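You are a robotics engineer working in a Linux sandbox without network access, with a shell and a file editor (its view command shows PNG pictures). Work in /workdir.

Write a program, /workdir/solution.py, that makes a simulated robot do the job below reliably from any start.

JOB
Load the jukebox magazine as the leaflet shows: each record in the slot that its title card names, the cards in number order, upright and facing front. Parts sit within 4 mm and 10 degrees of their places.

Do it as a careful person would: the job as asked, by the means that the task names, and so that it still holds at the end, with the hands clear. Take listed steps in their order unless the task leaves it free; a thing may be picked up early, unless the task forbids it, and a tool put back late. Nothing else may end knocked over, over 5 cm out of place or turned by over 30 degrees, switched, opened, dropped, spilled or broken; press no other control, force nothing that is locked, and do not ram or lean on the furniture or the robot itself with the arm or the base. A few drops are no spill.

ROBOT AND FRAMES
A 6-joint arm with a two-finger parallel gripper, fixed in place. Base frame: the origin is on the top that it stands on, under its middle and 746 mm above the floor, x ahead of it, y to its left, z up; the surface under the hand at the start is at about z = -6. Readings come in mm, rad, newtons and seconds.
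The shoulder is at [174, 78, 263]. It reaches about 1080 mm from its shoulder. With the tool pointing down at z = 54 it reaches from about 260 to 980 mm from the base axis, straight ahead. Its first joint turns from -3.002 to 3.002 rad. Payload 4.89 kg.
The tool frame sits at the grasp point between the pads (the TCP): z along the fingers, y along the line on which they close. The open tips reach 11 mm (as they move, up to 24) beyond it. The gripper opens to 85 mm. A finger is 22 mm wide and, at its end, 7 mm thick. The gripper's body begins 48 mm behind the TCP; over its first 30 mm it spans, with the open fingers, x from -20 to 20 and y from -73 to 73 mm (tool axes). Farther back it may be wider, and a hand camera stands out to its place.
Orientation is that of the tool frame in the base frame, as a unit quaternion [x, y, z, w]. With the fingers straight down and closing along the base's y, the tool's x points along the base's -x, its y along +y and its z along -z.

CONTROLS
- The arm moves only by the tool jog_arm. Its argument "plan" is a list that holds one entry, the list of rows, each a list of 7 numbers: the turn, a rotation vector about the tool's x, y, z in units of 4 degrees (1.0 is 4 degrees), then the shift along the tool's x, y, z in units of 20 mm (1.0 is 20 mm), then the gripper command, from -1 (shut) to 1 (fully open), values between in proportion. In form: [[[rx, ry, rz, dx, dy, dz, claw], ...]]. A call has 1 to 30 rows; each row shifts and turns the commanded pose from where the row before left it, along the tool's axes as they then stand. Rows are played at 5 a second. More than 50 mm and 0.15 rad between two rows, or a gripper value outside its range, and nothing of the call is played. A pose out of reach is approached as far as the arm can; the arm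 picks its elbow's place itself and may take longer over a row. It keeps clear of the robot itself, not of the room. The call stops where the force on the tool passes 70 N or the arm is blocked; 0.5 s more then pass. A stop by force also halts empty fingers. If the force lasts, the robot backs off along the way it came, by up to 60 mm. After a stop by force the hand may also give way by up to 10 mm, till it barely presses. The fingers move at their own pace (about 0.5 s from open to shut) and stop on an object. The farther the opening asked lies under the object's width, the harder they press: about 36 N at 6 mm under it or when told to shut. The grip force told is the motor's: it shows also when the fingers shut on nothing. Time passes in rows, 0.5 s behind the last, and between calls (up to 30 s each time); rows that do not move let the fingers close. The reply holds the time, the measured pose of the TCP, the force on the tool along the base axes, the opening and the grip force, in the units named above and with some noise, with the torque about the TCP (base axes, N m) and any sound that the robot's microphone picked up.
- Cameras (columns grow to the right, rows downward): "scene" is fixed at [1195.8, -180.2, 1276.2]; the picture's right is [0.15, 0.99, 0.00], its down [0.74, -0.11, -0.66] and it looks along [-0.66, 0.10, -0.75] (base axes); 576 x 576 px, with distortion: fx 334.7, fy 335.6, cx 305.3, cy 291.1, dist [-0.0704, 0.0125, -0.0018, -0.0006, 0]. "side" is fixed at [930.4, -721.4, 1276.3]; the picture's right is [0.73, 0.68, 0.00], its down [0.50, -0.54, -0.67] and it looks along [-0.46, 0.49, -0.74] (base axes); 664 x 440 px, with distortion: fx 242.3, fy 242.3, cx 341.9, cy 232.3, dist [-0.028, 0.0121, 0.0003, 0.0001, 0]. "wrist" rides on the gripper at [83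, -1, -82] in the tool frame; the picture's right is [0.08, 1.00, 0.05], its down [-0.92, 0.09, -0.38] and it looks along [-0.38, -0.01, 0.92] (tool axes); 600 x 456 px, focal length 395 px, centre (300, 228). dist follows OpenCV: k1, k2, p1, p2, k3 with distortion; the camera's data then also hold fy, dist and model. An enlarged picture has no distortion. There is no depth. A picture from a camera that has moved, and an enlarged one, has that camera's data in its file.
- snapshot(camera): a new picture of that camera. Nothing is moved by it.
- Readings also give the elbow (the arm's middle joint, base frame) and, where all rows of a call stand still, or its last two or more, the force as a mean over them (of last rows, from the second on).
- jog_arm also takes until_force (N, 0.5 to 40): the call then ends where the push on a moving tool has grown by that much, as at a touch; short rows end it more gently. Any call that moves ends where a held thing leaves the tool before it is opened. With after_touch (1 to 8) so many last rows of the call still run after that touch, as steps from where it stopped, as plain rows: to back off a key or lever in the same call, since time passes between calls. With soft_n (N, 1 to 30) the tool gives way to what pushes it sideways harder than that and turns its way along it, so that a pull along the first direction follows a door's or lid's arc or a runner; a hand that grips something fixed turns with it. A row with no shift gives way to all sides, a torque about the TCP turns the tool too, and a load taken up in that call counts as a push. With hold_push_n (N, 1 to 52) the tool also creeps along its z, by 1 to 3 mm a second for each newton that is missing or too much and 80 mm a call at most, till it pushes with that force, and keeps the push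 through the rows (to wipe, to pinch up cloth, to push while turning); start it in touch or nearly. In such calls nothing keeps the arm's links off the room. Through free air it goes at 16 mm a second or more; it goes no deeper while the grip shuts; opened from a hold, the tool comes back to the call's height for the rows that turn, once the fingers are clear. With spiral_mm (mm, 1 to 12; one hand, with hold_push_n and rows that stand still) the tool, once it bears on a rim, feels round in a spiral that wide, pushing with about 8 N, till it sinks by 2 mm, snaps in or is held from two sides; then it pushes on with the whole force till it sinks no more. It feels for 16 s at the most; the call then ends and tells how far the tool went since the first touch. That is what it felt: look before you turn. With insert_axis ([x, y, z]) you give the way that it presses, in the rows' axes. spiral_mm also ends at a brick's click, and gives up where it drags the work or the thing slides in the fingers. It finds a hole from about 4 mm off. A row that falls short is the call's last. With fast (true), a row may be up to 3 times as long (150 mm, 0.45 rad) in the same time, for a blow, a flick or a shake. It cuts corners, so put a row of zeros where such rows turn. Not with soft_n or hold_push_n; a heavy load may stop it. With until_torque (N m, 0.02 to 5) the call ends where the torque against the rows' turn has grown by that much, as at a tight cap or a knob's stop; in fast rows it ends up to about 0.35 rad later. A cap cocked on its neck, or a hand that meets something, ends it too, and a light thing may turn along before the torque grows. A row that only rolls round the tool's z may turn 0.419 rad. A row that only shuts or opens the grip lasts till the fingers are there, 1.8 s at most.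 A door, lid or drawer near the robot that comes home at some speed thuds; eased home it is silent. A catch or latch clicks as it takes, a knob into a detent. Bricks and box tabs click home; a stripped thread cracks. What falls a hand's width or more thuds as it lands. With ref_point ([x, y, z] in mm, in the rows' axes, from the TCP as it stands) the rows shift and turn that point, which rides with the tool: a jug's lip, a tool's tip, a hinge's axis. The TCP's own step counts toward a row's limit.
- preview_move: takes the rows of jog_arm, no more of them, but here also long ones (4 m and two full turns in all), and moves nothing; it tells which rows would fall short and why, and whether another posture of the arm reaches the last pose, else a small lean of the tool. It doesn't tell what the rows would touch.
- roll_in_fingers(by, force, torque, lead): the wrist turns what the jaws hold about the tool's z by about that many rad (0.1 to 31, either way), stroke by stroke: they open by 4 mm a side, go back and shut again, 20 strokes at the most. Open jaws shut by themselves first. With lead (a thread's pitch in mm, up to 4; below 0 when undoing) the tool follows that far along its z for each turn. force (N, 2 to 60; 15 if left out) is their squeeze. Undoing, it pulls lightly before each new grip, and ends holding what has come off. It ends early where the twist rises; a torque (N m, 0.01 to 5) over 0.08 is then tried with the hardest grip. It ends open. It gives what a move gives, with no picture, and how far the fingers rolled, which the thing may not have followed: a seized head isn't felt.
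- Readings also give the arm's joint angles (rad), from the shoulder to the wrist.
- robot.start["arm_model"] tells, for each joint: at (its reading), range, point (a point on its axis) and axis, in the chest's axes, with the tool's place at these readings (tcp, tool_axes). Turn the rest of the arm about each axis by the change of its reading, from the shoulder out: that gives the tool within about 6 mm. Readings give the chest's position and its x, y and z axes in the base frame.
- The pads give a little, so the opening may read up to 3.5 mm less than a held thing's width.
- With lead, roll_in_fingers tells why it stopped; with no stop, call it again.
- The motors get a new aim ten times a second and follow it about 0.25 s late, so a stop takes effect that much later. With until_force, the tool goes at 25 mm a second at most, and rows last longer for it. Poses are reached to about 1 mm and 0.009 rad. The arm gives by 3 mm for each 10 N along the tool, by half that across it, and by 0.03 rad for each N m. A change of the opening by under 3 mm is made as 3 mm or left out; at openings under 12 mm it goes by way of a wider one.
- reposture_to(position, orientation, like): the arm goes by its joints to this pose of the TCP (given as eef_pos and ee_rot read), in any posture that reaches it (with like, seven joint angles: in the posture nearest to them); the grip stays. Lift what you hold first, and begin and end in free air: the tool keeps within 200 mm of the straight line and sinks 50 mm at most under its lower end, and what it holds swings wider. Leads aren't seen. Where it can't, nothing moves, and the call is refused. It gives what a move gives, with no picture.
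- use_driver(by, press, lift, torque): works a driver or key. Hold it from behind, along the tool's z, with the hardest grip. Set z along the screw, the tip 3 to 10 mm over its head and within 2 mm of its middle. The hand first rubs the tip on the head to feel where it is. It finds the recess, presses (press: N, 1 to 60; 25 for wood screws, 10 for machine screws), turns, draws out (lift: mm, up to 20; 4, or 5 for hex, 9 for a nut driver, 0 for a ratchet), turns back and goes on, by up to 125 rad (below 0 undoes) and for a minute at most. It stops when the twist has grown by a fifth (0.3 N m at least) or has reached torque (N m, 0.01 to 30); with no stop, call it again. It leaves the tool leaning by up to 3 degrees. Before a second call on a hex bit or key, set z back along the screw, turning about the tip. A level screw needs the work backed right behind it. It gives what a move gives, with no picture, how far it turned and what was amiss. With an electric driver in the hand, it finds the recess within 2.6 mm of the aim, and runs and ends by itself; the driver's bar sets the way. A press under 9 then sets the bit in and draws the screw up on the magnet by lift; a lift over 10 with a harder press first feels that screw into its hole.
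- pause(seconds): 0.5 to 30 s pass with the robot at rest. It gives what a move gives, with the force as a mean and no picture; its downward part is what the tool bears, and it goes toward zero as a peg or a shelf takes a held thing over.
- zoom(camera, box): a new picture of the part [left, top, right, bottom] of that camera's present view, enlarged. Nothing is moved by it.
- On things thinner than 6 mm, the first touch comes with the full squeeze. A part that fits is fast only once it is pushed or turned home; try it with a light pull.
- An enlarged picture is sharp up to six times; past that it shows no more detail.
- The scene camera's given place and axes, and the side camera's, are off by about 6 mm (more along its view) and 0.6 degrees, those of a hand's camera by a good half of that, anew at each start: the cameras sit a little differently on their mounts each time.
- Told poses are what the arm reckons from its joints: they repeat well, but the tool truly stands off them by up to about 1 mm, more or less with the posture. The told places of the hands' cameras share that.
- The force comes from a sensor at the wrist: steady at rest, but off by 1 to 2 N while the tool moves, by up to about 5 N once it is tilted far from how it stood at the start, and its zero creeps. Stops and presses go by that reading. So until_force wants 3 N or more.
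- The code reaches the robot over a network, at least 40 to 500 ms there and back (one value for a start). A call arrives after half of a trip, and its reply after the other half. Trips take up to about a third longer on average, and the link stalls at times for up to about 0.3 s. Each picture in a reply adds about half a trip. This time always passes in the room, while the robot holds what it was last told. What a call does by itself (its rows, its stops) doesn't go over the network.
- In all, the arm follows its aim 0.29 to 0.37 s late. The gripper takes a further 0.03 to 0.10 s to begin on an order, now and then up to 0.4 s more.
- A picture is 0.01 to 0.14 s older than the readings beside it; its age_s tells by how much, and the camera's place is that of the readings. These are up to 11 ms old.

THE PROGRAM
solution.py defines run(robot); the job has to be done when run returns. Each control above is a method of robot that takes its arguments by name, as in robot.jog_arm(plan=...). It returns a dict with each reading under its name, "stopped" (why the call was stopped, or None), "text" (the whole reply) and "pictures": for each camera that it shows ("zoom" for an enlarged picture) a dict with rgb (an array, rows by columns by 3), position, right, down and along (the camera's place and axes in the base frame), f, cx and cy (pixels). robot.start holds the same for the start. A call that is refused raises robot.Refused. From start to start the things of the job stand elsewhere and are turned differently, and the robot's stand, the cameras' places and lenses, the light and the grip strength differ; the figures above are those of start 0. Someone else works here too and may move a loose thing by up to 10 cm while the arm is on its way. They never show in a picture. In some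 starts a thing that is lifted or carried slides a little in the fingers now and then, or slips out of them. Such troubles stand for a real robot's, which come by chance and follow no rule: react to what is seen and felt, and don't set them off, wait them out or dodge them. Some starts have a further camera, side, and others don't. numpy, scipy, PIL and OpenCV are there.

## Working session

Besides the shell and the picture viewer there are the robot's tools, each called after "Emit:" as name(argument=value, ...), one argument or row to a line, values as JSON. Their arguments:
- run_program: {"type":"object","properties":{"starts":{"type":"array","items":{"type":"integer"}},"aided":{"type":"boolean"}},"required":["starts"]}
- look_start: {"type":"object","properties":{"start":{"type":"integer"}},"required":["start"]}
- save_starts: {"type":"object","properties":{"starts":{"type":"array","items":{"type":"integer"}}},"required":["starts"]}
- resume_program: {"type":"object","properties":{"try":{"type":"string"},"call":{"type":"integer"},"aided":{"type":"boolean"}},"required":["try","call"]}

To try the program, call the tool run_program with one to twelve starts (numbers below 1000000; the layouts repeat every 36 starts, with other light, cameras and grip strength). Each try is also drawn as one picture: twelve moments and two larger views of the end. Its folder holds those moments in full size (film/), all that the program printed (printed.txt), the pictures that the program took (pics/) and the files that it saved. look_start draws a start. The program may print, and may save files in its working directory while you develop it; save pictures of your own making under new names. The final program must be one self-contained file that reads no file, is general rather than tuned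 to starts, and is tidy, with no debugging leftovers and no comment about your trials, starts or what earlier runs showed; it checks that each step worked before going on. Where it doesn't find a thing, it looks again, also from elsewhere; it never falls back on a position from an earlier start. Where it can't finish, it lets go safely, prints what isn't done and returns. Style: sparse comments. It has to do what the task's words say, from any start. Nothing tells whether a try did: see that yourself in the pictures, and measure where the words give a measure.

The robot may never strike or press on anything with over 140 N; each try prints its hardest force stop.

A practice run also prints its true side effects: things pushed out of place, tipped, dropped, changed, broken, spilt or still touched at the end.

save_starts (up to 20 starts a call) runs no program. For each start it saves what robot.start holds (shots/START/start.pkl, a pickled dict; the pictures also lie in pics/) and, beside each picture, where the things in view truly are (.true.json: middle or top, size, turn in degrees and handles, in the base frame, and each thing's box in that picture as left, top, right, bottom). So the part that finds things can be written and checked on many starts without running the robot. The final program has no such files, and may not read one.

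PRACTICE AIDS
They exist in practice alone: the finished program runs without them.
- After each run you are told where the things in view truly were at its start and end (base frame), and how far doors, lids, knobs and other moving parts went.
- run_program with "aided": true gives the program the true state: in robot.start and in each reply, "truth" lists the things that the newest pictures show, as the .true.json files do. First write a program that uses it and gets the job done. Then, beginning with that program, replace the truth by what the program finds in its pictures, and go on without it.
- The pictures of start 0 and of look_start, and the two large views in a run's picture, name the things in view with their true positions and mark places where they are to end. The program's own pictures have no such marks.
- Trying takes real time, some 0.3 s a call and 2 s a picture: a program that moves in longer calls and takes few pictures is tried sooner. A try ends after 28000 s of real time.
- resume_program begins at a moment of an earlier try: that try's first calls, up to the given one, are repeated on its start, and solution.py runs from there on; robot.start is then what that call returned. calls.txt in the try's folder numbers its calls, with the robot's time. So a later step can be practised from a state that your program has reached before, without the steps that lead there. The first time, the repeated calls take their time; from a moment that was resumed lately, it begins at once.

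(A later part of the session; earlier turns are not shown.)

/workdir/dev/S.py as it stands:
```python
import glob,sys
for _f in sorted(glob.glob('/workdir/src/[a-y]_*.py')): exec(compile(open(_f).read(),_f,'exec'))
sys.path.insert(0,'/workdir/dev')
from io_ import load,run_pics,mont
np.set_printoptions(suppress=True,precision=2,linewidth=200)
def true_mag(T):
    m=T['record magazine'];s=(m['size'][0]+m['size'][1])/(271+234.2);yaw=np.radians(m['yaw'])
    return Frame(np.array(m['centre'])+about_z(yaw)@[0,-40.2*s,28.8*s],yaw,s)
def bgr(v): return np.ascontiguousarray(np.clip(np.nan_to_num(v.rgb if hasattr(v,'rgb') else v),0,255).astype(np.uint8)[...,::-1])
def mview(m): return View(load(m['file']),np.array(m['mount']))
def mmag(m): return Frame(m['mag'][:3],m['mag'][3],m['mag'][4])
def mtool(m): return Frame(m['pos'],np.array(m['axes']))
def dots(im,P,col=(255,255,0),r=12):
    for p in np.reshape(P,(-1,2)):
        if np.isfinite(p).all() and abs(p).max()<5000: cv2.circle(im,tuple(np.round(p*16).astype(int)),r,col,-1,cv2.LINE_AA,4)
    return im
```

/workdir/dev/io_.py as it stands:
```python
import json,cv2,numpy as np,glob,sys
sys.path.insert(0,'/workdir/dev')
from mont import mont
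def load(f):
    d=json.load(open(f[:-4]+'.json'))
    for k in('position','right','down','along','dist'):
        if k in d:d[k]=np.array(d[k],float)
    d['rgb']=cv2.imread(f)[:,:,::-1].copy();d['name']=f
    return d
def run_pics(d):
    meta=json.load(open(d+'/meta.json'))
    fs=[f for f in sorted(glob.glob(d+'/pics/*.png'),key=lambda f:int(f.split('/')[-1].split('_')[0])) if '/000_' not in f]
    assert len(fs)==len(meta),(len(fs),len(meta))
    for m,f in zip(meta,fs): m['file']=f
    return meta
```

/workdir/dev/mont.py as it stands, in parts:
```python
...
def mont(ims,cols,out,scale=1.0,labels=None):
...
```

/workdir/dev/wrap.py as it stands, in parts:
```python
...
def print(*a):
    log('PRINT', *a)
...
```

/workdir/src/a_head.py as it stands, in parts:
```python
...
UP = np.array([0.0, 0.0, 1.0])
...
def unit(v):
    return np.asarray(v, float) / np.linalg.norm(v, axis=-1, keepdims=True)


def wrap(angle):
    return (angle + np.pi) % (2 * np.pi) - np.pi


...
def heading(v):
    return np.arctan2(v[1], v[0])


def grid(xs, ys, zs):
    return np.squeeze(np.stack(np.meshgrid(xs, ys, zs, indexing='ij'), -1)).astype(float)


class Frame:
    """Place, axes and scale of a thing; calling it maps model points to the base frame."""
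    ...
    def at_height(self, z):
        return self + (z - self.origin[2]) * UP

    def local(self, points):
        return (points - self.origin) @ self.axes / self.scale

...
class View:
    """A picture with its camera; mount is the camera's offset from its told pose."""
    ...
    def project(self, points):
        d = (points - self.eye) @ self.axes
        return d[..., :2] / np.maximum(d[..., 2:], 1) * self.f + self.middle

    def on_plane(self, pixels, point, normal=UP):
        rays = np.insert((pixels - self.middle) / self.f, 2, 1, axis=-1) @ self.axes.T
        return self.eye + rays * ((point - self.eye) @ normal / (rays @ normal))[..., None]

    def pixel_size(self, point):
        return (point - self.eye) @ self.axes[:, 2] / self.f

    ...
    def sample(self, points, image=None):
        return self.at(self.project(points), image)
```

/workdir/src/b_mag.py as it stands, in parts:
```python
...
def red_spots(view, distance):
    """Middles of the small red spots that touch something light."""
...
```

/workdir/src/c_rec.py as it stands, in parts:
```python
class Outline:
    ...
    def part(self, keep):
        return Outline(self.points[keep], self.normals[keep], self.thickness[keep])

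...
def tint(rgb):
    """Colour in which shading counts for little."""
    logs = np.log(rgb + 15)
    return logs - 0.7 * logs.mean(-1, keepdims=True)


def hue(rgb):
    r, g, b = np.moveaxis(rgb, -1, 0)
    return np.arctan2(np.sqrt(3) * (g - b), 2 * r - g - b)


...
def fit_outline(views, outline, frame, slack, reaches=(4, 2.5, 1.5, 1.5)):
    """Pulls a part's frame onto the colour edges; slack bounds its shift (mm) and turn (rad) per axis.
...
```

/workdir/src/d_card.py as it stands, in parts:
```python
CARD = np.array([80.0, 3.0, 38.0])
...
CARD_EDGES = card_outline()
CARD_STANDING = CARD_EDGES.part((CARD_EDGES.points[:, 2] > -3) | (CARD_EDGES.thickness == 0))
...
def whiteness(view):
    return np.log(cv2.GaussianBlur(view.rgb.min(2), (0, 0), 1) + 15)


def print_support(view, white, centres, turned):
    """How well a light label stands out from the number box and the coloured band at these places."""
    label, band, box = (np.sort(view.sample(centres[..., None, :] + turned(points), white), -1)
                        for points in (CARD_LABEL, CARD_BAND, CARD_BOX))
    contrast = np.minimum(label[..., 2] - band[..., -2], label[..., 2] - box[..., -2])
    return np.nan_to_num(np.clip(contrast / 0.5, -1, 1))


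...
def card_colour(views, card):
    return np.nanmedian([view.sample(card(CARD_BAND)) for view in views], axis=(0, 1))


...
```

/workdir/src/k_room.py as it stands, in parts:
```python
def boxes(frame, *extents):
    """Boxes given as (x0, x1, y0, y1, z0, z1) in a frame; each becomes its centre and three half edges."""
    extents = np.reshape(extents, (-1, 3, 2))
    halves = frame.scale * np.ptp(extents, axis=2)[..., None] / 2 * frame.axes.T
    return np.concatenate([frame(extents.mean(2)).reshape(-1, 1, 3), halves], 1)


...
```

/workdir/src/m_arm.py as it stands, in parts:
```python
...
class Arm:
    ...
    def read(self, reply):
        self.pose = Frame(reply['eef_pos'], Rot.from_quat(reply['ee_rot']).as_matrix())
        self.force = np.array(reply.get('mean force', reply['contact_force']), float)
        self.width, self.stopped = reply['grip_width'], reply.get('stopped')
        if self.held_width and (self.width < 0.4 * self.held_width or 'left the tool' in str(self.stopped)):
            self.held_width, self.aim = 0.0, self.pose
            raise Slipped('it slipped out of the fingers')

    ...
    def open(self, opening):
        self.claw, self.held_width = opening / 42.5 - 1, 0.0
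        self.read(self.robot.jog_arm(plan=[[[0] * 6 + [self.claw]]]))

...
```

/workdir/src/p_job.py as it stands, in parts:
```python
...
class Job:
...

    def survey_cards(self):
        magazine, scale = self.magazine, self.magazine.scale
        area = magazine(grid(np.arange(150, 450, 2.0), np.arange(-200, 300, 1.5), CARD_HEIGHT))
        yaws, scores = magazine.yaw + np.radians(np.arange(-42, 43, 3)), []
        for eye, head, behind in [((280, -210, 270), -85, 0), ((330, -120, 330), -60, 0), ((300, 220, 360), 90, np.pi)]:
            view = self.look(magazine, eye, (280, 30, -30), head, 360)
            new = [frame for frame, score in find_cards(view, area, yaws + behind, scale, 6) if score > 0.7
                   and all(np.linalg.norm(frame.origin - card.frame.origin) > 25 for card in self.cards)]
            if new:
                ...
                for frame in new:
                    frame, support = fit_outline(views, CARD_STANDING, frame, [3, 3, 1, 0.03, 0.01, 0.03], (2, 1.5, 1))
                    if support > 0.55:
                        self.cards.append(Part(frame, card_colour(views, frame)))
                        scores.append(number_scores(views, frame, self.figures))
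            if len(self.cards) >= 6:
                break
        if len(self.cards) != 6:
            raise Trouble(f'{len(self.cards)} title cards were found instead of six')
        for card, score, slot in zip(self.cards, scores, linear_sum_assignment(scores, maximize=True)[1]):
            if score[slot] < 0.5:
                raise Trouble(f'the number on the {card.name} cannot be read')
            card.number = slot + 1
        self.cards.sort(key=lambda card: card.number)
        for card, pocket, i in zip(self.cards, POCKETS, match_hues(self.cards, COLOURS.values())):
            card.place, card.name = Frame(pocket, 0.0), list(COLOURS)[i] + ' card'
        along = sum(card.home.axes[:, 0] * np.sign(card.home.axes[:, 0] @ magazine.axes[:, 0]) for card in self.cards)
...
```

View /workdir/dev/m1.png

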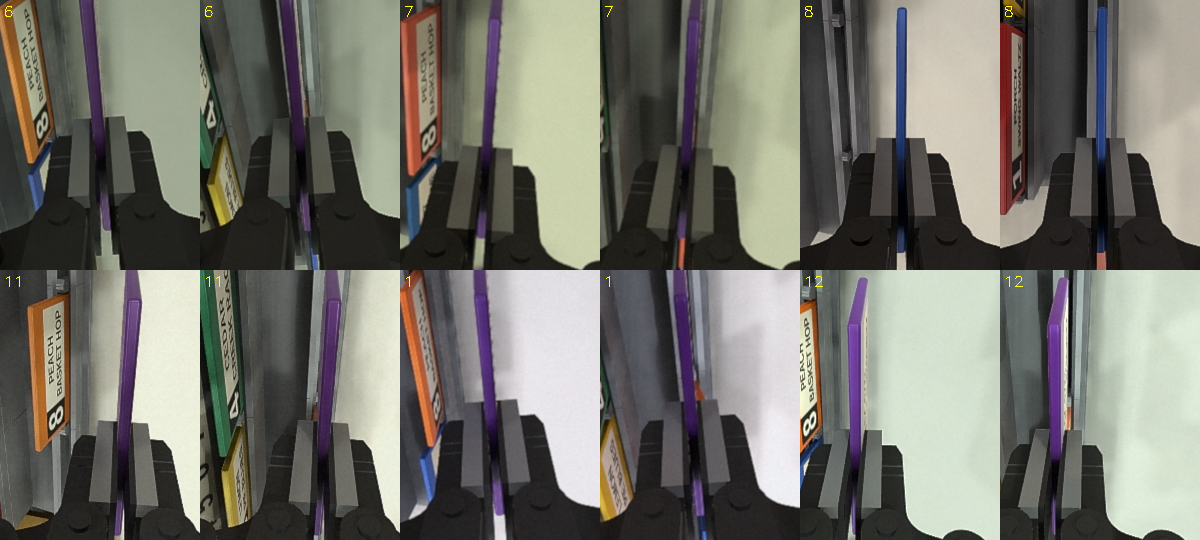

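View /workdir/dev/m2.png

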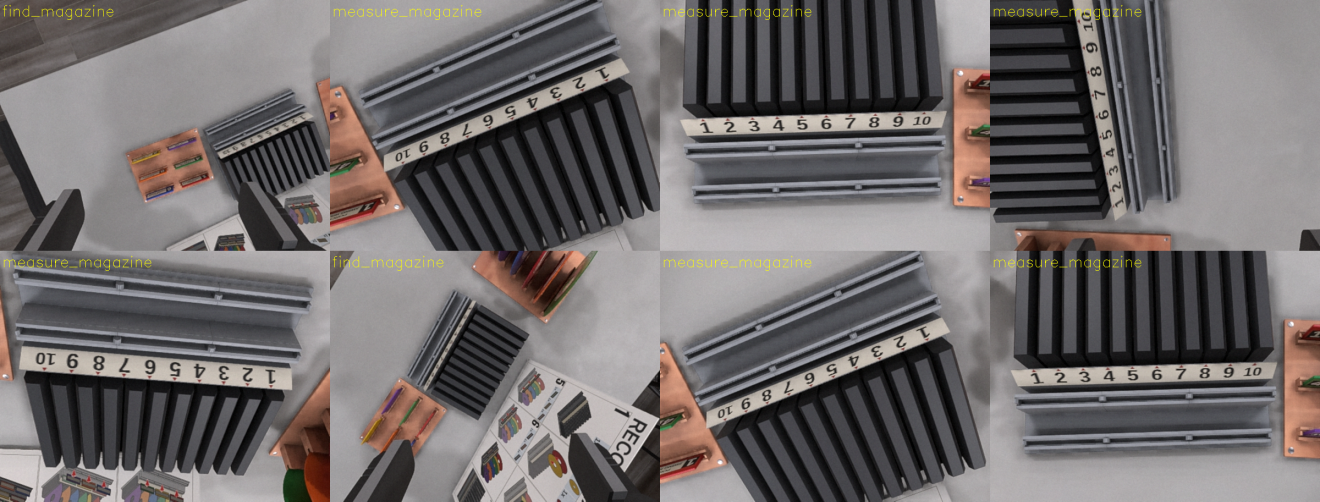

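```bash
cd /workdir && python3 - <<'E'
exec(open('/workdir/dev/S.py').read())
ms=run_pics('runs/015_start9')
M=true_mag(ms[3]['truth']);print(M.origin,M.scale)
g=M.at_height(55)
for m in ms[1:5]:
    v=View(load(m['file']),np.zeros(6))
    sp=red_spots(v,v.f*v.pixel_size(M.origin)); p=g.local(v.on_plane(sp,g.origin))[:,:2]
    p=p[(abs(p[:,1])<20)&(abs(p[:,0])<135)]; print(p[np.argsort(p[:,0])].T.round(1))
E
grep -h calib runs/015_*/log.txt | cut -c1-130; grep -B6 "CHECK orange card" runs/015_start1/log.txt | cut -c1-130; grep -B1 -A1 "press" runs/015_*/log.txt | cut -c10-130
```

```text
[635.79 -97.33  55.16] 0.9778305621536025
[[-103.7  -79.7  -55.6  -31.6   -7.6   16.4   40.5   64.6   88.8  112.8]
 [  -7.2   -7.2   -7.2   -7.3   -7.3   -7.4   -7.4   -7.4   -7.5   -7.6]]
[[-115.2  -91.   -66.8  -42.6  -18.5    5.6   29.6   54.    78.   102.1]
 [   2.6    2.4    2.6    2.4    2.5    2.3    2.3    2.3    2.1    2.2]]
[[-104.2  -80.2  -56.2  -32.3   -8.1   16.    40.1   64.2   88.1  112.2]
 [   5.8    5.7    5.7    5.6    5.5    5.5    5.3    5.3    5.2    5.1]]
[[-99.5 -75.6 -52.1 -28.4  -4.6  19.1  42.9  66.7  90.5 114.3]
 [ -7.1  -7.2  -7.2  -7.2  -7.3  -7.1  -7.3  -7.1  -7.2  -7.3]]
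  50.4 calib [ 0.2  1.  -0.6] s 1.002 [-0.5 -0.8 -0.4] [-0.1  0.1 -0. ] rms 0.07 table -3.3 [-3.0, 61.0]
  46.8 calib [-0.8  0.7 -0.9] s 1.005 [-2.3  3.8 -4. ] [ 0.5 -0.1  0.2] rms 0.09 table -0.6 [0.0, 64.0]
  47.1 calib [ 0.7  0.5 -2. ] s 1.069 [-1.6  1.1  8.6] [ 0.4  0.3 -0.5] rms 0.14 table -4.9 [-3.0, 65.0]
  45.6 calib [-0.7 -0.2  0.8] s 1.072 [3.2 0.9 1.9] [-0.2 -0.2 -0.6] rms 0.09 table 1.0 [0.0, 68.0]
  51.5 calib [-0.2  0.2 -0.8] s 1.076 [3.  0.3 6.2] [ 0.2 -0.   0.1] rms 0.10 table -7.9 [-7.0, 61.0]
  45.7 calib [ 0.5  0.4 -1. ] s 0.973 [-2.5 -2.7 -0.3] [-0.3 -0.1  0.1] rms 0.08 table -8.7 [-8.0, 54.0]
  45.5 calib [ 0.8  0.9 -1.3] s 1.075 [-1.8  4.5  0.1] [0.1 0.3 0. ] rms 0.17 table -6.4 [-6.0, 63.0]
  52.6 calib [ 0.3  1.4 -0.9] s 1.002 [-4.3 -1.   3.2] [ 0.4  0.3 -0.1] rms 0.14 table -8.6 [-8.0, 56.0]
  48.7 calib [0.3 0.5 0. ] s 1.050 [1.  1.9 4.1] [ 0.2 -0.2 -0.2] rms 0.06 table -3.2 [-3.0, 64.0]
 101.3 calib [-0.4  0.6 -0.8] s 0.997 [ 2.2 -4.2 -0.3] [ 0.1 -0.2 -0.1] rms 0.05 table -1.3 [-1.0, 63.0]
  62.4 calib [ 1.3 -0.2 -1.3] s 0.927 [-1.6  0.1  5.2] [ 0.   0.4 -0. ] rms 0.13 table -6.5 [-6.0, 53.0]
 447.4   took 3.1 inhand [13.   0.3 28.1] tilt 1
 452.7   refit insert_card 7 [-0.1  0.5] 0.01
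 455.9   refit insert_card 7 [0.3 0.1] 0.03
 455.9   held [-0.2  0.5] inhand [12.8 -0.4 27.7] tilt 0 want [13.4 -0.  27. ]
 462.9   lowered True [-0.2 -0.2  1.6] inhand [13.3  0.2 28. ] tilt 0
 472.8   refit check_card 10 [-0.4 -0.5] -0.03
 472.8 CHECK orange card False sup 0.50 [-0.2 -1.3 -0. ] [-5.6  0.1 -0. ] true [-0.1 -2.6  0.2] tilt 12 yaw -1
start10/log.txt- 327.6   held [-1.  -0.4] inhand [-13.1   0.3  24.8] tilt 0 want [-13.6  -0.   25.7]
start10/log.txt: 335.2   press [0.1 0.2 8.1] [-0.3 -0.3 -0.5]
start10/log.txt- 337.5   lowered True [0.1 0.4 0.5] inhand [-13.2   0.8  25.3] tilt 0

start10/log.txt- 405.9   held [-2.2 -0.2] inhand [12.8 -0.7 25. ] tilt 0 want [13.6 -0.  25.7]
start10/log.txt: 413.3   press [ 0.7  0.2 10.8] [ 2.5 -0.   4.7]
start10/log.txt: 418.3   press [ 0.9  0.2 10.4] [2.9 0.6 4.7]
start10/log.txt: 423.2   press [1.1 0.1 8.3] [ 0.4 -0.   0.2]
start10/log.txt- 425.6   lowered True [1.3 0.1 0.9] inhand [12.8  0.  25.7] tilt 0

start10/log.txt- 497.9   held [-0.4 -0.7] inhand [13.5 -0.1 26.4] tilt 0 want [13.4  0.  27.1]
start10/log.txt: 507.5   press [-0.8  0.8 11. ] [2.3 0.5 4.8]
start10/log.txt- 511.8   lowered True [ 1.  -0.2  0.5] inhand [14.1  0.2 26.6] tilt 0

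start11/log.txt- 364.9   held [-0.8 -0.6] inhand [13.6 -0.6 26.2] tilt 0 want [14.3  0.  28.3]
start11/log.txt: 372.3   press [ 0.1 -0.4 11.6] [1.6 0.3 4.4]
start11/log.txt: 377.2   press [0.1 0.  9.8] [ 0.  -0.7  0.1]
start11/log.txt- 379.9   lowered True [ 0.4 -0.2  0.9] inhand [13.1 -0.2 26.3] tilt 1

start11/log.txt- 487.2   held [-0.  -0.2] inhand [14.7 -0.2 24.8] tilt 0 want [14.3 -0.  28.3]
start11/log.txt: 496.4   press [-0.6 -0.1  7.7] [-0.3 -0.1 -0.4]
start11/log.txt- 498.9   lowered True [-0.6 -0.2 -1.3] inhand [14.6  0.1 24.6] tilt 0

start12/log.txt- 399.5   held [-1.2 -0.5] inhand [14.9  0.1 27.4] tilt 0 want [14.7 -0.  26.9]
start12/log.txt: 406.8   press [0.1 0.  8.9] [-0.4 -0.1 -0.2]
start12/log.txt- 409.2   lowered True [-0.2  0.3 -0. ] inhand [15.   0.4 27. ] tilt 0

start12/log.txt- 480.2   held [-1.4  0. ] inhand [14.7 -0.2 29.7] tilt 0 want [14.3  0.  28.4]
start12/log.txt: 488.8   press [0. 0. 9.] [ 0.4  1.  -0.4]
start12/log.txt: 492.6   press [ 0.5 -0.2  3.9] [-0.5  0.7 -0.2]
start12/log.txt- 494.2   lowered True [ 0.2 -0.2  0.5] inhand [14.9 -0.5 29.4] tilt 0

start14/log.txt- 389.2   held [-1.  -0.4] inhand [13.9 -0.2 27.5] tilt 0 want [14.4  0.  28.5]
start14/log.txt: 396.8   press [ 0.4  0.1 11.4] [1.8 0.3 4.1]
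start14/log.txt- 401.0   lowered True [ 0.4 -0.2  0.6] inhand [13.7 -0.3 27.6] tilt 0

start4/log.txt- 378.7   held [-0.2  0.3] inhand [13.   0.7 26.3] tilt 0 want [13.4 -0.  27. ]
start4/log.txt: 386.4   press [-0.1 -0.3  9.1] [ 0.2 -0.1  0.4]
start4/log.txt- 388.7   lowered True [ 0.1 -0.3  0.8] inhand [12.1  0.8 26.7] tilt 0

start4/log.txt- 460.1   held [3.  1.3] inhand [-14.5   0.3  38.7] tilt 0 want [-13.6   0.   25.7]
start4/log.txt: 468.8   press [-0.2 -0.1 13.6] [1.8 0.2 4.4]
start4/log.txt: 473.7   press [ 0.5  0.1 13.6] [1.7 0.1 3.7]
start4/log.txt: 478.7   press [ 1.1 -0.4 13.5] [1.2 0.1 3.9]
start4/log.txt- 478.7   lowered False [ 1.1 -0.4 13.5] inhand [-15.2   0.4  38.1] tilt 1

start7/log.txt- 529.6   held [-0.8 -0.4] inhand [-13.    0.4  25.2] tilt 0 want [-13.5  -0.   25.6]
start7/log.txt: 539.2   press [-0.4 -0.7  8. ] [-0.7  0.1  0.4]
start7/log.txt- 541.7   lowered True [-0.1 -0.2  0.4] inhand [-13.    0.3  25.2] tilt 0

start8/log.txt- 359.0   held [1.4 1.3] inhand [-12.1   0.7  24.4] tilt 0 want [-12.5   0.   24.4]
start8/log.txt: 367.1   press [-0.2  0.1  7.9] [-1.9 -1.4  1.2]
start8/log.txt- 371.1   lowered True [-0.4 -0.1  1. ] inhand [-12.5   0.7  24.5] tilt 0

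start8/log.txt- 598.0   held [1.2 1.5] inhand [12.8  0.6 24. ] tilt 0 want [12.4  0.  25.6]
start8/log.txt: 607.5   press [-0.9  0.5  7.1] [-2.1 -0.5  0.5]
start8/log.txt: 612.6   press [-0.7  0.   8.9] [-2.8 -0.2  3.4]
start8/log.txt- 616.8   lowered True [-1.  -0.1 -0.2] inhand [12.   0.2 24.4] tilt 1

start8/log.txt- 649.1   held [-1.2  1.9] inhand [11.3  0.5 23.8] tilt 0 want [12.5  0.  24.4]
start8/log.txt: 659.0   press [-0.1 -0.   2.7] [0.3 1.2 0.7]
start8/log.txt- 662.7   lowered True [ 0.2  0.  -0.2] inhand [10.8  0.1 23.2] tilt 0
```

```bash
cd /workdir && cat > dev/fall.py <<'E'
exec(open('/workdir/dev/S.py').read())
NAMES=['red','yellow','green','blue','orange','purple']
def cases():
    out=[]
    for d in sorted(glob.glob('/workdir/runs/013_*')):
        all_=run_pics(d); ms=[m for m in all_ if m['tag']=='_run']
        sv=[mview(m) for m in all_ if m['tag'].endswith('survey_cards')][1:3]
        T0=[m for m in all_ if m['tag'].endswith('survey_cards')][-1]['truth']; s=ms[0]['mag'][4]
        homes=[Frame(T0[n+' title card']['centre'],np.radians(T0[n+' title card']['yaw']),s) for n in NAMES]
        homes=[fit_outline(sv,CARD_STANDING,h,[3,3,1,.03,.01,.03],(2,1.5,1))[0] for h in homes]
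        H=Frame(np.mean([h.origin for h in homes],0),heading(sum(h.axes[:,0] for h in homes)),s).at_height(ms[0]['table'])
        for k,n in enumerate(NAMES):
            v=ms[3*k:3*k+3]
            if len(v)<3: continue
            out.append(dict(id=d.split('start')[1]+n,ms=v,colour=card_colour(sv,homes[k]),truth=v[-1]['truth'][n+' title card'],table=v[0]['table'],M=mmag(v[0]),H=H,home=homes[k]))
    for d in sorted(glob.glob('/workdir/runs/015_*')):
        ms=[m for m in run_pics(d) if m['tag']=='_lost' and 'card' in m['part']]
        for k in range(0,len(ms),5):
            v=ms[k+2:k+5]; n=v[0]['part']; h=v[0]['holder']; P=v[0]['parts'][n]
            out.append(dict(id='b'+d.split('start')[1]+n.split()[0],ms=v,wide=ms[k],colour=np.array(P[0]),truth=v[-1]['truth'][n.replace('card','title card')],table=v[0]['table'],M=mmag(v[0]),H=Frame(h[:3],h[3],h[4]),home=Frame(P[3],np.array(P[4]),h[4])))
    return out
E
python3 - <<'E'
exec(open('/workdir/dev/fall.py').read())
C=cases()
sat=lambda c: np.ptp(c,axis=-1)/(c.max(-1)+10)
for c in C:
    t=c['truth']
    if not 60<t['tilt']<120 and 0: continue
    o=[]
    for m in c['ms']:
        v=mview(m); p=v.sample(np.array(t['centre'])+grid(np.arange(-18,19,1.),np.arange(-18,19,1.),0).reshape(-1,3)); p=p[np.isfinite(p[:,0])]
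        p=p[(abs(wrap(hue(p)-hue(c['colour'])))<0.4)&(sat(p)>0.3)]
        if len(p)>10:
            p=p[sat(p)>=np.percentile(sat(p),70)]; q=np.median(p,0); o.append('%5.2f %.2f %3d'%(wrap(hue(q)-hue(c['colour'])),sat(q),q.max()))
    v=mview(c['ms'][1]); pl=np.nanmedian(v.sample(c['H'](grid(np.arange(-90,90,5.),[-27,27],6)).reshape(-1,3)),0)
    if o and any(k in c['id'] for k in ('red','ora','yel','pur')): print(c['id'].ljust(10),'%.2f %3d |'%(sat(c['colour']),c['colour'].max()),' | '.join(o),'|| plate %5.2f %.2f'%(wrap(hue(pl)-hue(c['colour'])),sat(pl)))
E
```

```text
11red      0.79 132 |  0.05 0.70 132 |  0.02 0.78 127 |  0.04 0.68 134 || plate  0.59 0.51
11yellow   0.73 187 |  0.07 0.66 192 |  0.08 0.70 195 |  0.07 0.66 201 || plate -0.37 0.46
11orange   0.84 178 |  0.02 0.59 211 |  0.03 0.70 193 |  0.00 0.60 193 || plate  0.32 0.43
11purple   0.39 111 | -0.18 0.39 132 | -0.17 0.44 142 | -0.18 0.36 144 || plate  1.91 0.46
13red      0.78 139 |  0.15 0.69 105 |  0.03 0.76 157 | -0.03 0.69 207 || plate  0.73 0.52
13yellow   0.86 191 |  0.14 0.69 254 |  0.13 0.84 254 |  0.06 0.73 254 || plate -0.05 0.53
13orange   0.88 187 |  0.10 0.68 200 | -0.02 0.82 190 |  0.13 0.68 136 || plate  0.38 0.53
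13purple   0.50 113 | -0.20 0.56 187 | -0.19 0.56 195 | -0.19 0.57 178 || plate  2.17 0.52
3red       0.71 204 |  0.17 0.64  95 |  0.04 0.68 131 |  0.16 0.63  85 || plate  0.28 0.54
3yellow    0.68 254 |  0.27 0.52 254 |  0.18 0.54 254 |  0.27 0.53 255 || plate -0.50 0.58
3orange    0.75 254 |  0.10 0.57 254 |  0.08 0.56 254 |  0.14 0.52 255 || plate -0.05 0.52
3purple    0.39 152 | -0.30 0.45 170 | -0.31 0.46 166 | -0.27 0.42 184 || plate  1.12 0.50
32red      0.90 175 | -0.06 0.62 207 | -0.06 0.77 240 | -0.07 0.62 247 || plate  0.49 0.58
32yellow   0.89 225 |  0.07 0.87 247 |  0.14 0.87 253 |  0.12 0.83 253 || plate -0.26 0.58
32orange   0.95 220 |  0.00 0.90 213 |  0.04 0.86 252 | -0.01 0.75 251 || plate -0.01 0.39
32purple   0.51 139 | -0.15 0.48 209 | -0.14 0.57 208 | -0.14 0.55 195 || plate  1.81 0.48
44red      0.77 135 | -0.07 0.72 167 | -0.07 0.67 160 | -0.08 0.62 205 || plate  0.26 0.43
44yellow   0.84 209 |  0.07 0.73 234 |  0.06 0.81 248 |  0.06 0.76 232 || plate -0.37 0.46
44orange   0.87 197 | -0.08 0.71 181 | -0.04 0.83 164 | -0.09 0.53 114 || plate -0.05 0.38
58red      0.81 138 | -0.06 0.69 169 | -0.06 0.68 186 | -0.05 0.65 174 || plate  0.05 0.43
58yellow   0.80 190 |  0.07 0.77 248 |  0.07 0.75 236 |  0.05 0.77 211 || plate -0.88 0.41
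58orange   0.88 188 |  0.03 0.83 219 |  0.05 0.86 239 | -0.01 0.80 214 || plate -0.24 0.45
58purple   0.43 104 | -0.20 0.49 152 | -0.17 0.48 135 | -0.20 0.46 150 || plate  1.39 0.44
b1orange   0.88 182 |  0.04 0.69 232 | -0.02 0.74 196 | -0.08 0.64 140 || plate   nan nan
b11purple  0.38 111 | -0.19 0.46 127 | -0.19 0.45 141 | -0.19 0.45 145 || plate   nan nan
b18yellow  0.75 200 | -0.00 0.71 197 |  0.01 0.77 212 |  0.01 0.71 221 || plate -0.25 0.64
b2orange   0.83 151 |  0.03 0.76 201 |  0.01 0.78 152 |  0.02 0.69 224 || plate   nan nan
b6purple   0.32  91 | -0.27 0.41 132 | -0.28 0.40 138 | -0.27 0.40 131 || plate   nan nan
b7yellow   0.74 157 |  0.01 0.67 159 | -0.01 0.75 145 | -0.01 0.63 174 || plate -0.35 0.44
b7purple   0.41  81 | -0.22 0.49 112 | -0.22 0.49 109 | -0.24 0.44 110 || plate   nan nan<stdin>:13: RuntimeWarning: All-NaN slice encountered
```

```bash
cd /workdir && cat > src/e_fall.py <<'E'


def vividness(view, colour):
    """Saturation of the pixels that have about this hue, as a share of the colour's own."""
    def saturation(rgb):
        return np.ptp(rgb, axis=-1) / (rgb.max(-1) + 15)

    rgb = cv2.GaussianBlur(view.rgb, (0, 0), 0.8)
    near = np.clip(3 - abs(wrap(hue(rgb) - hue(colour))) * saturation(colour) / 0.085, 0, 1)
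    return (near * np.clip(saturation(rgb) / saturation(colour) - 0.35, 0, 0.75)).astype(np.float32)


def search_card(views, colour, table, scale, allowed):
    """Scored frames, best first, of a card of this colour lying any way up at an allowed place."""
    images, rng = [vividness(view, colour) for view in views], np.random.default_rng(0)
    rim = np.vstack([grid(np.linspace(-34, 34, 6), 0, [19, -19]).reshape(-1, 3), grid([40, -40], 0, [16, 13, -12, -16]).reshape(-1, 3)])
    outward = np.trunc(rim / [40, 1, 19])

    def score(centres, turns, gap):
        points = centres[:, None] + np.vstack([rim - gap * outward, rim + gap * outward]) @ turns.swapaxes(1, 2)
        values = np.array([view.sample(points, image) for view, image in zip(views, images)])
        inside, outside = np.split(values, 2, axis=2)
        steps = np.nan_to_num(0.7 * np.clip((inside - outside) / 0.2, 0, 1) + 0.3 * np.minimum(inside / 0.5, 1))
        return steps.mean((0, 2)) - 0.02 * np.maximum(table - gap - points[..., 2].min(1), 0)

    centres = []
    for view, image in zip(views, images):
        weights = image.astype(float).ravel() ** 3 + 1e-9
        rows, columns = np.unravel_index(rng.choice(image.size, 12000, p=weights / weights.sum()), image.shape)
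        centres.append(view.on_plane(np.column_stack([columns, rows]), np.outer(table + 70 * rng.random(12000) ** 2, UP)))
    centres = np.vstack(centres)
    centres = centres[allowed(centres)]
    if len(centres) < 10:
        return []
    turns = Rot.from_euler('ZYX', rng.normal([0, 0, np.pi / 2], [9, 0.25, 0.7], centres.shape)).as_matrix()
    scores = score(centres, turns, 4.5)
    for count, brood, gap, stride in [(400, 10, 4.5, 8), (120, 25, 4, 5), (40, 60, 2.5, 2.5), (16, 100, 1.6, 1.5)]:
        keep = np.argsort(-scores)[:count]
        centres, turns = centres[keep], turns[keep]
        for _ in range(9):
            steps = rng.normal(0, stride, (len(keep), brood, 6)) * np.linspace(0, 1, brood)[:, None]
            steps = steps.reshape(-1, 6)
            centres = np.repeat(centres, brood, 0) + steps[:, :3]
            turns = np.repeat(turns, brood, 0) @ Rot.from_rotvec(steps[:, 3:] / [18, 35, 35]).as_matrix()
            scores = score(centres, turns, gap)
            best = scores.reshape(-1, brood).argmax(1) + brood * np.arange(len(keep))
            centres, turns, scores = centres[best], turns[best], scores[best]
    return [(scores[i], Frame(centres[i], turns[i], scale)) for i in np.argsort(-scores)]


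def fit_card(views, frame):
    """Refines a card's frame; gives its edge support, the frame, and whether its print was seen."""
    whites = [whiteness(view) for view in views]
    flips = [Frame(frame.origin, frame.axes * signs, frame.scale) for signs in ([1, 1, 1], [-1, 1, -1], [1, -1, -1], [-1, -1, 1])]
    prints = [max(print_support(view, white, np.zeros(3), flip) * (unit(flip.local(view.eye))[1] < -0.2)
                  for view, white in zip(views, whites)) for flip in flips]
    printed = max(prints) > 0.5
    outline = CARD_EDGES if printed else CARD_EDGES.part(CARD_EDGES.thickness > 0)
    frame, support = fit_outline(views, outline, flips[np.argmax(prints)], [5, 5, 5, 0.3, 0.2, 0.2], (2, 1.5, 1, 1))
    return support, frame, printed
E
cat > dev/t7.py <<'E'
exec(open('/workdir/dev/fall.py').read())
import time,pickle
C=cases(); ims=[];lab=[];R={}
for c in C:
    if len(sys.argv)>1 and c['id'] not in sys.argv[1:]: continue
    t=c['truth']; V=[mview(m) for m in c['ms']]; t0=time.time(); M=c['M']
    px=[v.project(np.array(t['centre'])) for v in V]
    if sum((p>25).all() and (p<[575,430]).all() for p in px)<3: continue
    ok=lambda p:(np.linalg.norm((p-t['centre'])[:,:2],axis=1)<150)&~((abs(M.local(p)[:,0])<135)&(M.local(p)[:,1]>0))
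    f=search_card(V,c['colour'],c['table'],M.scale,ok)
    if not f: print(c['id'],'none'); continue
    fits=[fit_card(V,fr) for _,fr in f[:6]]
    sup,fr,pr=max(fits,key=lambda e:e[0]+0.2*e[2]); R[c['id']]=(fr.origin,fr.axes,pr)
    low=fr(grid([-40,40],[-1.5,1.5],[-19,19]).reshape(-1,3))[:,2].min()-c['table']
    print(c['id'].ljust(10),'%.2f sup %.2f'%(f[0][0],sup),int(pr),(fr.origin-t['centre']).round(1),'tilt %.0f/%d'%(np.degrees(np.arccos(fr.axes[2,2])),t['tilt']),'yaw %.0f'%np.degrees(wrap(fr.yaw-np.radians(t['yaw']))),'low %.1f'%low,'%.1fs'%(time.time()-t0))
    v=V[1]; im=dots(bgr(v),v.project(fr(CARD_EDGES.points if pr else CARD_EDGES.points[:60])),r=8); p=v.project(fr.origin); r=int(60/v.pixel_size(fr.origin))
    ims.append(cv2.resize(cv2.getRectSubPix(im,(2*r,2*r),tuple(p)),(180,180)));lab.append(c['id'])
mont(ims,8,'/workdir/dev/m1.png',1,lab)
if len(sys.argv)==1: pickle.dump(R,open('/workdir/dev/fallen.pkl','wb'))
E
python3 dev/t7.py
```

```text
11red      0.80 sup 0.83 1 [ 0.3 -0.1 -1. ] tilt 3/1 yaw 1 low 9.1 1.3s
11yellow   0.95 sup 1.00 0 [-1.2 -0.6 -2.1] tilt 90/90 yaw -180 low -0.1 1.3s
11green    0.97 sup 0.93 0 [-0.4 -0.4 -0.3] tilt 93/90 yaw -0 low 6.5 1.3s
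11blue     0.96 sup 0.95 0 [-0.3 -0.1 -0.3] tilt 90/90 yaw -180 low 6.9 1.3s
11orange   0.58 sup 0.64 0 [25.8  2.   4.2] tilt 123/74 yaw 178 low 4.7 1.2s
11purple   0.95 sup 0.96 1 [-0.7  0.1 -0.6] tilt 76/76 yaw 0 low 0.1 1.3s
13red      0.61 sup 0.65 1 [-3.5 -0.8 -9.1] tilt 3/2 yaw -0 low 5.4 1.3s
13yellow   0.80 sup 0.98 1 [-0.3 -0.3 -1.2] tilt 75/76 yaw 0 low -1.0 1.2s
13blue     0.79 sup 1.00 0 [-0.2 -0.8 -0.6] tilt 85/90 yaw -0 low -2.5 1.2s
13orange   0.60 sup 0.85 1 [ 0.3 -0.6 -1.3] tilt 1/0 yaw 0 low 3.9 1.2s
13purple   0.80 sup 0.98 0 [-0.3  0.  -1.4] tilt 84/89 yaw -0 low -2.8 1.3s
3red       0.76 sup 0.59 0 [-15.5   3.9   1.6] tilt 53/1 yaw 3 low 11.2 1.2s
3yellow    0.74 sup 0.86 1 [-0.2  0.   0.3] tilt 58/60 yaw 0 low 5.3 1.3s
3green     0.97 sup 1.00 0 [-0.3 -0.9 -1.3] tilt 88/90 yaw 0 low -2.0 1.1s
3blue      0.91 sup 0.89 1 [-0.3 -0.2 -0.7] tilt 112/111 yaw 0 low 5.7 1.2s
3orange    0.65 sup 0.68 0 [-18.3 -91.    5. ] tilt 153/64 yaw 7 low -1.0 1.2s
3purple    0.95 sup 0.99 0 [ 0.2 -1.  -0.5] tilt 86/90 yaw -0 low -1.6 1.2s
32red      0.91 sup 0.84 1 [-0.6 -0.2 -0.3] tilt 67/68 yaw -1 low 5.0 1.2s
32yellow   0.99 sup 0.96 0 [-0.6  0.3 -1.8] tilt 96/90 yaw 0 low -3.4 1.3s
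32green    0.56 sup 0.85 0 [-3.9  3.3 -2.3] tilt 170/0 yaw -1 low 1.0 1.2s
32blue     1.00 sup 1.00 0 [-1.   0.1 -0.9] tilt 115/68 yaw 180 low 4.9 1.2s
32orange   0.82 sup 0.74 1 [-1.4  0.4 -0.7] tilt 94/90 yaw -0 low 4.3 1.3s
44red      0.72 sup 0.66 0 [ 0.  -0.7 -1.6] tilt 88/90 yaw -1 low 3.2 1.3s
44yellow   0.85 sup 1.00 0 [-0.5 -0.6 -1.1] tilt 74/104 yaw 179 low -0.5 1.4s
44green    0.49 sup 0.81 0 [-1.4  0.9  1.2] tilt 169/0 yaw 178 low 5.9 1.2s
58red      0.70 sup 0.61 0 [-0.1 -0.8 11.6] tilt 88/90 yaw 179 low 5.9 1.2s
58yellow   0.99 sup 0.94 0 [ 0.3  1.  -0.3] tilt 84/90 yaw -0 low -2.3 1.2s
58green    0.73 sup 0.72 0 [-1.3  0.8 17.8] tilt 162/0 yaw 177 low 19.9 1.1s
58blue     0.99 sup 0.89 1 [-0.4  0.5 -0.4] tilt 107/105 yaw -0 low -0.7 1.2s
58orange   0.91 sup 0.94 0 [-0.4  0.5  0.4] tilt 118/64 yaw 179 low 5.8 1.1s
58purple   0.64 sup 0.62 1 [-2.2  0.9 -5.4] tilt 5/2 yaw 2 low 8.2 1.2s
b1orange   0.65 sup 0.98 0 [ 0.3 -0.3  0.5] tilt 12/12 yaw 0 low 10.8 1.0s
b11blue    0.65 sup 0.85 0 [-3.6 -2.  -1. ] tilt 6/1 yaw 1 low 7.9 1.2s
b11purple  0.91 sup 0.95 0 [-0.9 -0.2 -2.3] tilt 87/90 yaw -0 low -1.4 1.1s
b18yellow  0.84 sup 0.78 1 [-0.2  1.4  1.1] tilt 10/10 yaw -0 low 9.1 1.2s
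b18blue    0.58 sup 0.93 0 [-0.5  0.1 -0.2] tilt 12/11 yaw -0 low 7.8 1.1s
b2orange   0.87 sup 0.99 1 [-0.5  0.5 -0. ] tilt 82/80 yaw -1 low 1.6 1.4s
b4green    1.00 sup 0.99 0 [-0.3 -0.4 -1.1] tilt 90/90 yaw -180 low -1.0 1.3s
b6purple   0.97 sup 0.97 1 [-0.   0.3 -0.5] tilt 92/90 yaw 0 low -1.0 1.4s
b7yellow   0.81 sup 0.85 1 [ 0.3  0.1 -0.6] tilt 0/1 yaw -0 low 7.6 1.3s
b7purple   1.00 sup 0.95 1 [-0.2 -0.8  0. ] tilt 93/90 yaw -0 low -0.5 1.4s
b8blue     0.80 sup 1.00 1 [-1.1  0.1  0.3] tilt 93/90 yaw -0 low -0.5 1.3s
```

View /workdir/dev/m1.png

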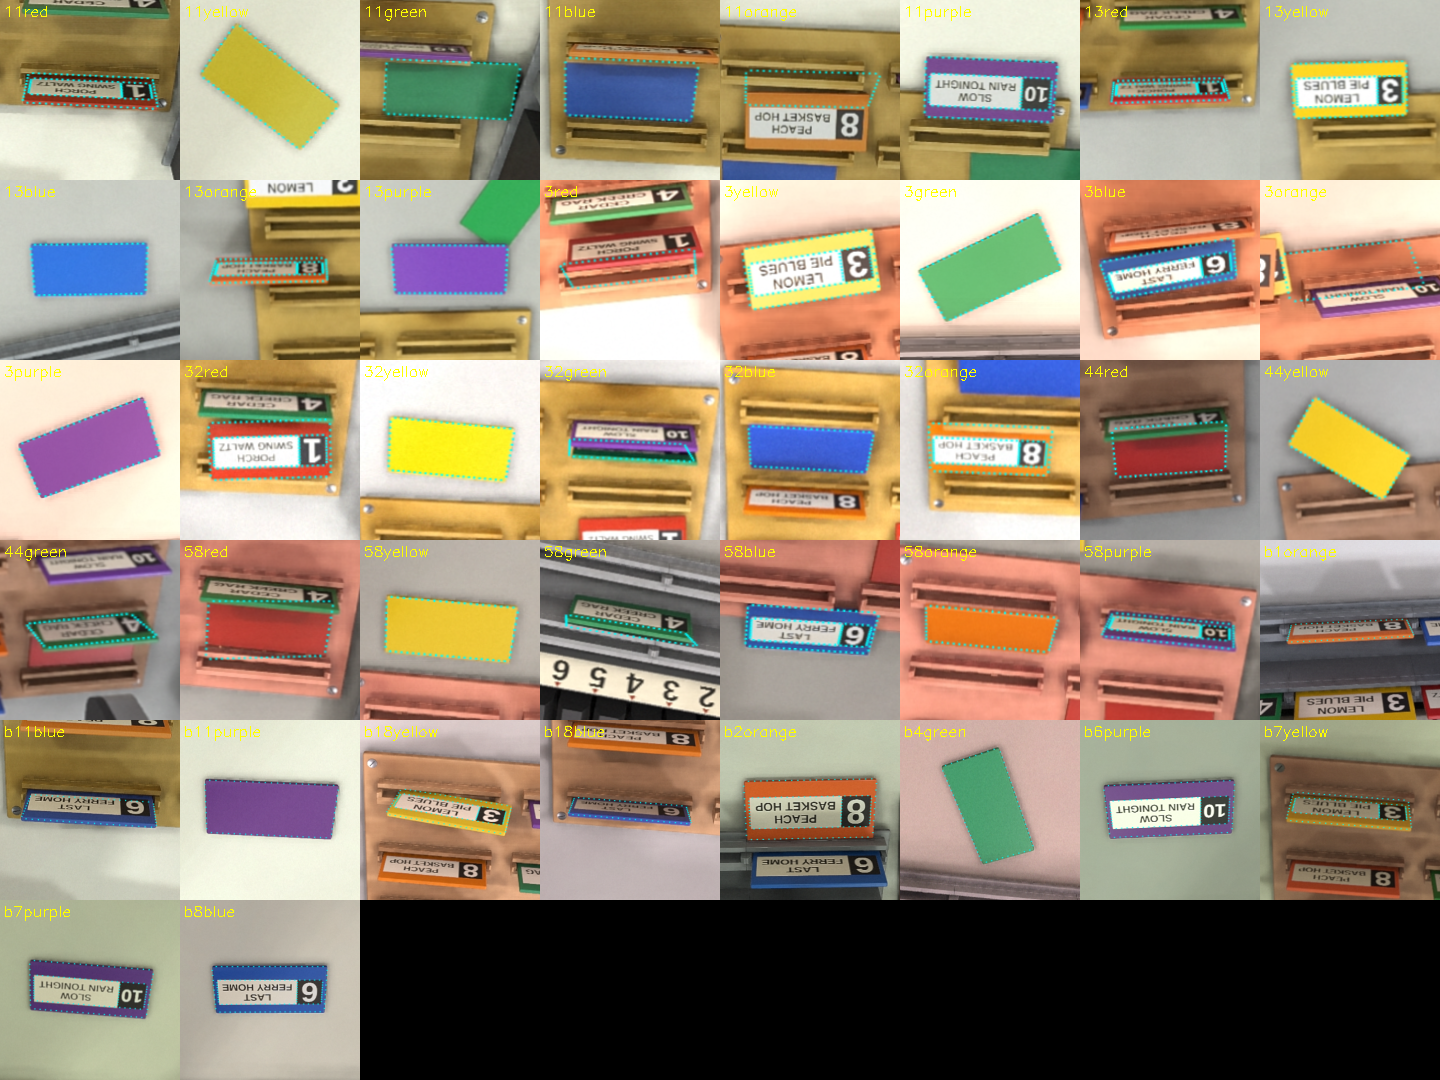

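```bash
cd /workdir && python3 - <<'E'
p='/workdir/src/e_fall.py'; s=open(p).read()
a=s.index("    images, rng ="); b=s.index("    centres = []")
s=s[:a]+'''    images, rng = [vividness(view, colour) for view in views], np.random.default_rng(0)
    tints = [np.dstack([image, tint(cv2.GaussianBlur(view.rgb, (0, 0), 1))]) for view, image in zip(views, images)]
    whites = [whiteness(view) for view in views]
    rim = np.vstack([grid(np.linspace(-34, 34, 5), 0, [19, -19]).reshape(-1, 3), grid([40, -40], 0, [16, 13, -12, -16]).reshape(-1, 3)])
    outward, label = np.trunc(rim / [40, 1, 19]), grid([-15, 0, 15], 0, [10, -10]).reshape(-1, 3)

    def score(centres, turns, gap):
        def placed(points, step):
            return centres[:, None] + scale * np.stack([points - step, points + step])[:, None] @ turns.swapaxes(1, 2)

        rims, labels, total = placed(rim, gap * outward), placed(label, label * [0, 0, 0.3]), 0
        for view, image, white in zip(views, tints, whites):
            inside, outside = view.sample(rims, image)
            step, vivid = inside - outside, np.minimum(inside[..., 0] / 0.35, 1)
            edge = np.clip(np.linalg.norm(step[..., 1:], axis=-1) / 0.2 - 0.3, 0, 1)
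            total += np.nan_to_num(vivid * (0.2 + 0.4 * edge) + 0.4 * np.clip(step[..., 0] / 0.2, -0.5, 1)).mean(1)
            lighter = np.nan_to_num(np.clip(np.subtract(*view.sample(labels, white)) / 0.4, 0, 1))
            total += 0.4 * np.sqrt(lighter[:, ::2].mean(1) * lighter[:, 1::2].mean(1)) * np.nan_to_num(vivid).mean(1)
        return total / len(views) - 0.02 * np.maximum(table - rims[0, ..., 2].min(1), 0)

'''+s[b:]
open(p,'w').write(s)
E
sed -i 's/fits=\[fit_card(V,fr) for _,fr in f\[:6\]\]/fits=[fit_card(V,fr) for sc,fr in f[:6] if sc>f[0][0]-0.08]/' dev/t7.py; python3 dev/t7.py | grep -vE "sup (1.00|0.9[3-9])"
```

```text
11red      1.13 sup 0.81 1 [ 0.2  0.3 -1. ] tilt 2/1 yaw 1 low 9.4 1.8s
11green    1.04 sup 0.92 0 [-0.4 -0.4 -0.3] tilt 93/90 yaw -0 low 6.3 1.8s
11orange   1.11 sup 0.90 1 [-1.  -0.4 -1.8] tilt 73/74 yaw -0 low 5.6 1.9s
13red      0.81 sup 0.86 1 [-0.3 -0.3 -2.6] tilt 3/2 yaw 0 low 11.8 1.8s
13orange   0.87 sup 0.84 1 [ 0.3 -0.6 -1.4] tilt 1/0 yaw 0 low 3.9 1.7s
3red       0.96 sup 0.54 0 [ -5.7  -2.3 -11.3] tilt 48/1 yaw 1 low -0.6 1.7s
3blue      1.40 sup 0.90 1 [-0.2 -0.2 -0.7] tilt 112/111 yaw -0 low 5.7 1.8s
32red      1.29 sup 0.84 1 [-0.6 -0.2 -0.3] tilt 67/68 yaw -1 low 5.0 1.8s
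32green    0.55 sup 0.69 0 [5.7 0.1 0.9] tilt 20/0 yaw -1 low 6.6 1.9s
32orange   1.29 sup 0.73 1 [-1.4  0.5 -0.6] tilt 95/90 yaw -0 low 4.2 1.9s
44red      0.87 sup 0.65 0 [-0.7 -4.2  0.3] tilt 65/90 yaw 2 low -1.6 2.0s
44green    0.77 sup 0.67 1 [0.2 1.2 1.2] tilt 4/0 yaw 1 low 8.8 1.9s
58red      0.84 sup 0.62 0 [-3.5  0.4 -0.5] tilt 87/90 yaw 180 low 4.9 1.8s
58green    0.82 sup 0.69 1 [-1.3  0.9 -0.5] tilt 1/0 yaw 0 low 5.6 1.8s
58blue     1.40 sup 0.90 1 [-0.4  0.5 -0.4] tilt 107/105 yaw -1 low -0.6 1.8s
58purple   0.71 sup 0.91 1 [-0.   0.8 -1.2] tilt 3/2 yaw -0 low 15.2 1.8s
b11blue    0.70 sup 0.82 1 [ 0.3 -0.3 -2.9] tilt 8/1 yaw 1 low 7.4 1.6s
b18yellow  1.11 sup 0.78 1 [-0.2  1.4  1.1] tilt 10/10 yaw -0 low 9.1 1.9s
b4green    1.01 sup 0.91 0 [-0.2 -0.4 -1.1] tilt 89/90 yaw -180 low -1.2 1.9s
b7yellow   1.05 sup 0.86 1 [ 0.3  0.1 -0.6] tilt 0/1 yaw -0 low 7.6 1.5s
```

```bash
cd /workdir && cat >> src/k_room.py <<'E'


def card_box(frame, shrink=0.0):
    return boxes(frame, np.outer(np.maximum(CARD / 2 - shrink, 0.1), [-1, 1]))


def magazine_boxes(frame):
    return boxes(frame, (-136, 136, -77, 158, -60, -54), (-134, 134, -72, -66, -54, -44), (-134, 134, -66, -60, -54, -39),
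                 (-134, 134, -32, -26, -54, -20), (-134, 134, -26, -20, -54, -15), (-128, 128, -13, 3, -54, -12),
                 (-128, 128, -7, 4, -12, 2), (-131, 131, 15, 156, -54, 4))


def holder_boxes(frame):
    walls = [(x - 45, x + 45, y + front, y + front + 6, 6, top) for x in (-52, 52) for y in (-55, 0, 55) for front, top in ((-6, 15), (0, 20))]
    return boxes(frame, (-106, 106, -76, 76, 0, 6), *walls)
E
cat > dev/t8.py <<'E'
exec(open('/workdir/dev/fall.py').read())
import itertools
def draw(im,v,B,col=(255,255,0)):
    for b in B:
        S=list(itertools.product((-1,1),repeat=3))
        for s1,s2 in itertools.combinations(S,2):
            if sum(a!=c for a,c in zip(s1,s2))==1 and s1[2]+s2[2]==2:
                p,q=v.project(b[0]+np.array([s1,s2])@b[1:])
                if max(abs(p).max(),abs(q).max())<3000: cv2.line(im,tuple((p*16).astype(int)),tuple((q*16).astype(int)),col,1,cv2.LINE_AA,4)
    return im
if __name__=='__main__':
    C={c['id']:c for c in cases()}; ims=[]
    for n,k in (('58orange',0),('b18yellow',2),('b2orange',2)):
        c=C[n];v=mview(c['ms'][k]); ims.append(draw(bgr(v),v,np.vstack([holder_boxes(c['H']),magazine_boxes(c['M'])])))
    m=[m for m in run_pics('runs/015_start4') if m['tag']=='_lost'][0];v=mview(m)
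    B=[boxes(Frame(p[3],np.array(p[4]),m['mag'][4]),(-75,75,-20,20,-101,-37)) for n,p in m['parts'].items() if 'record' in n]
    ims.append(draw(bgr(v),v,np.vstack(B)))
    mont(ims,2,'/workdir/dev/m1.png',1,['']*4)
E
python3 dev/t8.py
```

```text
(no output)
```

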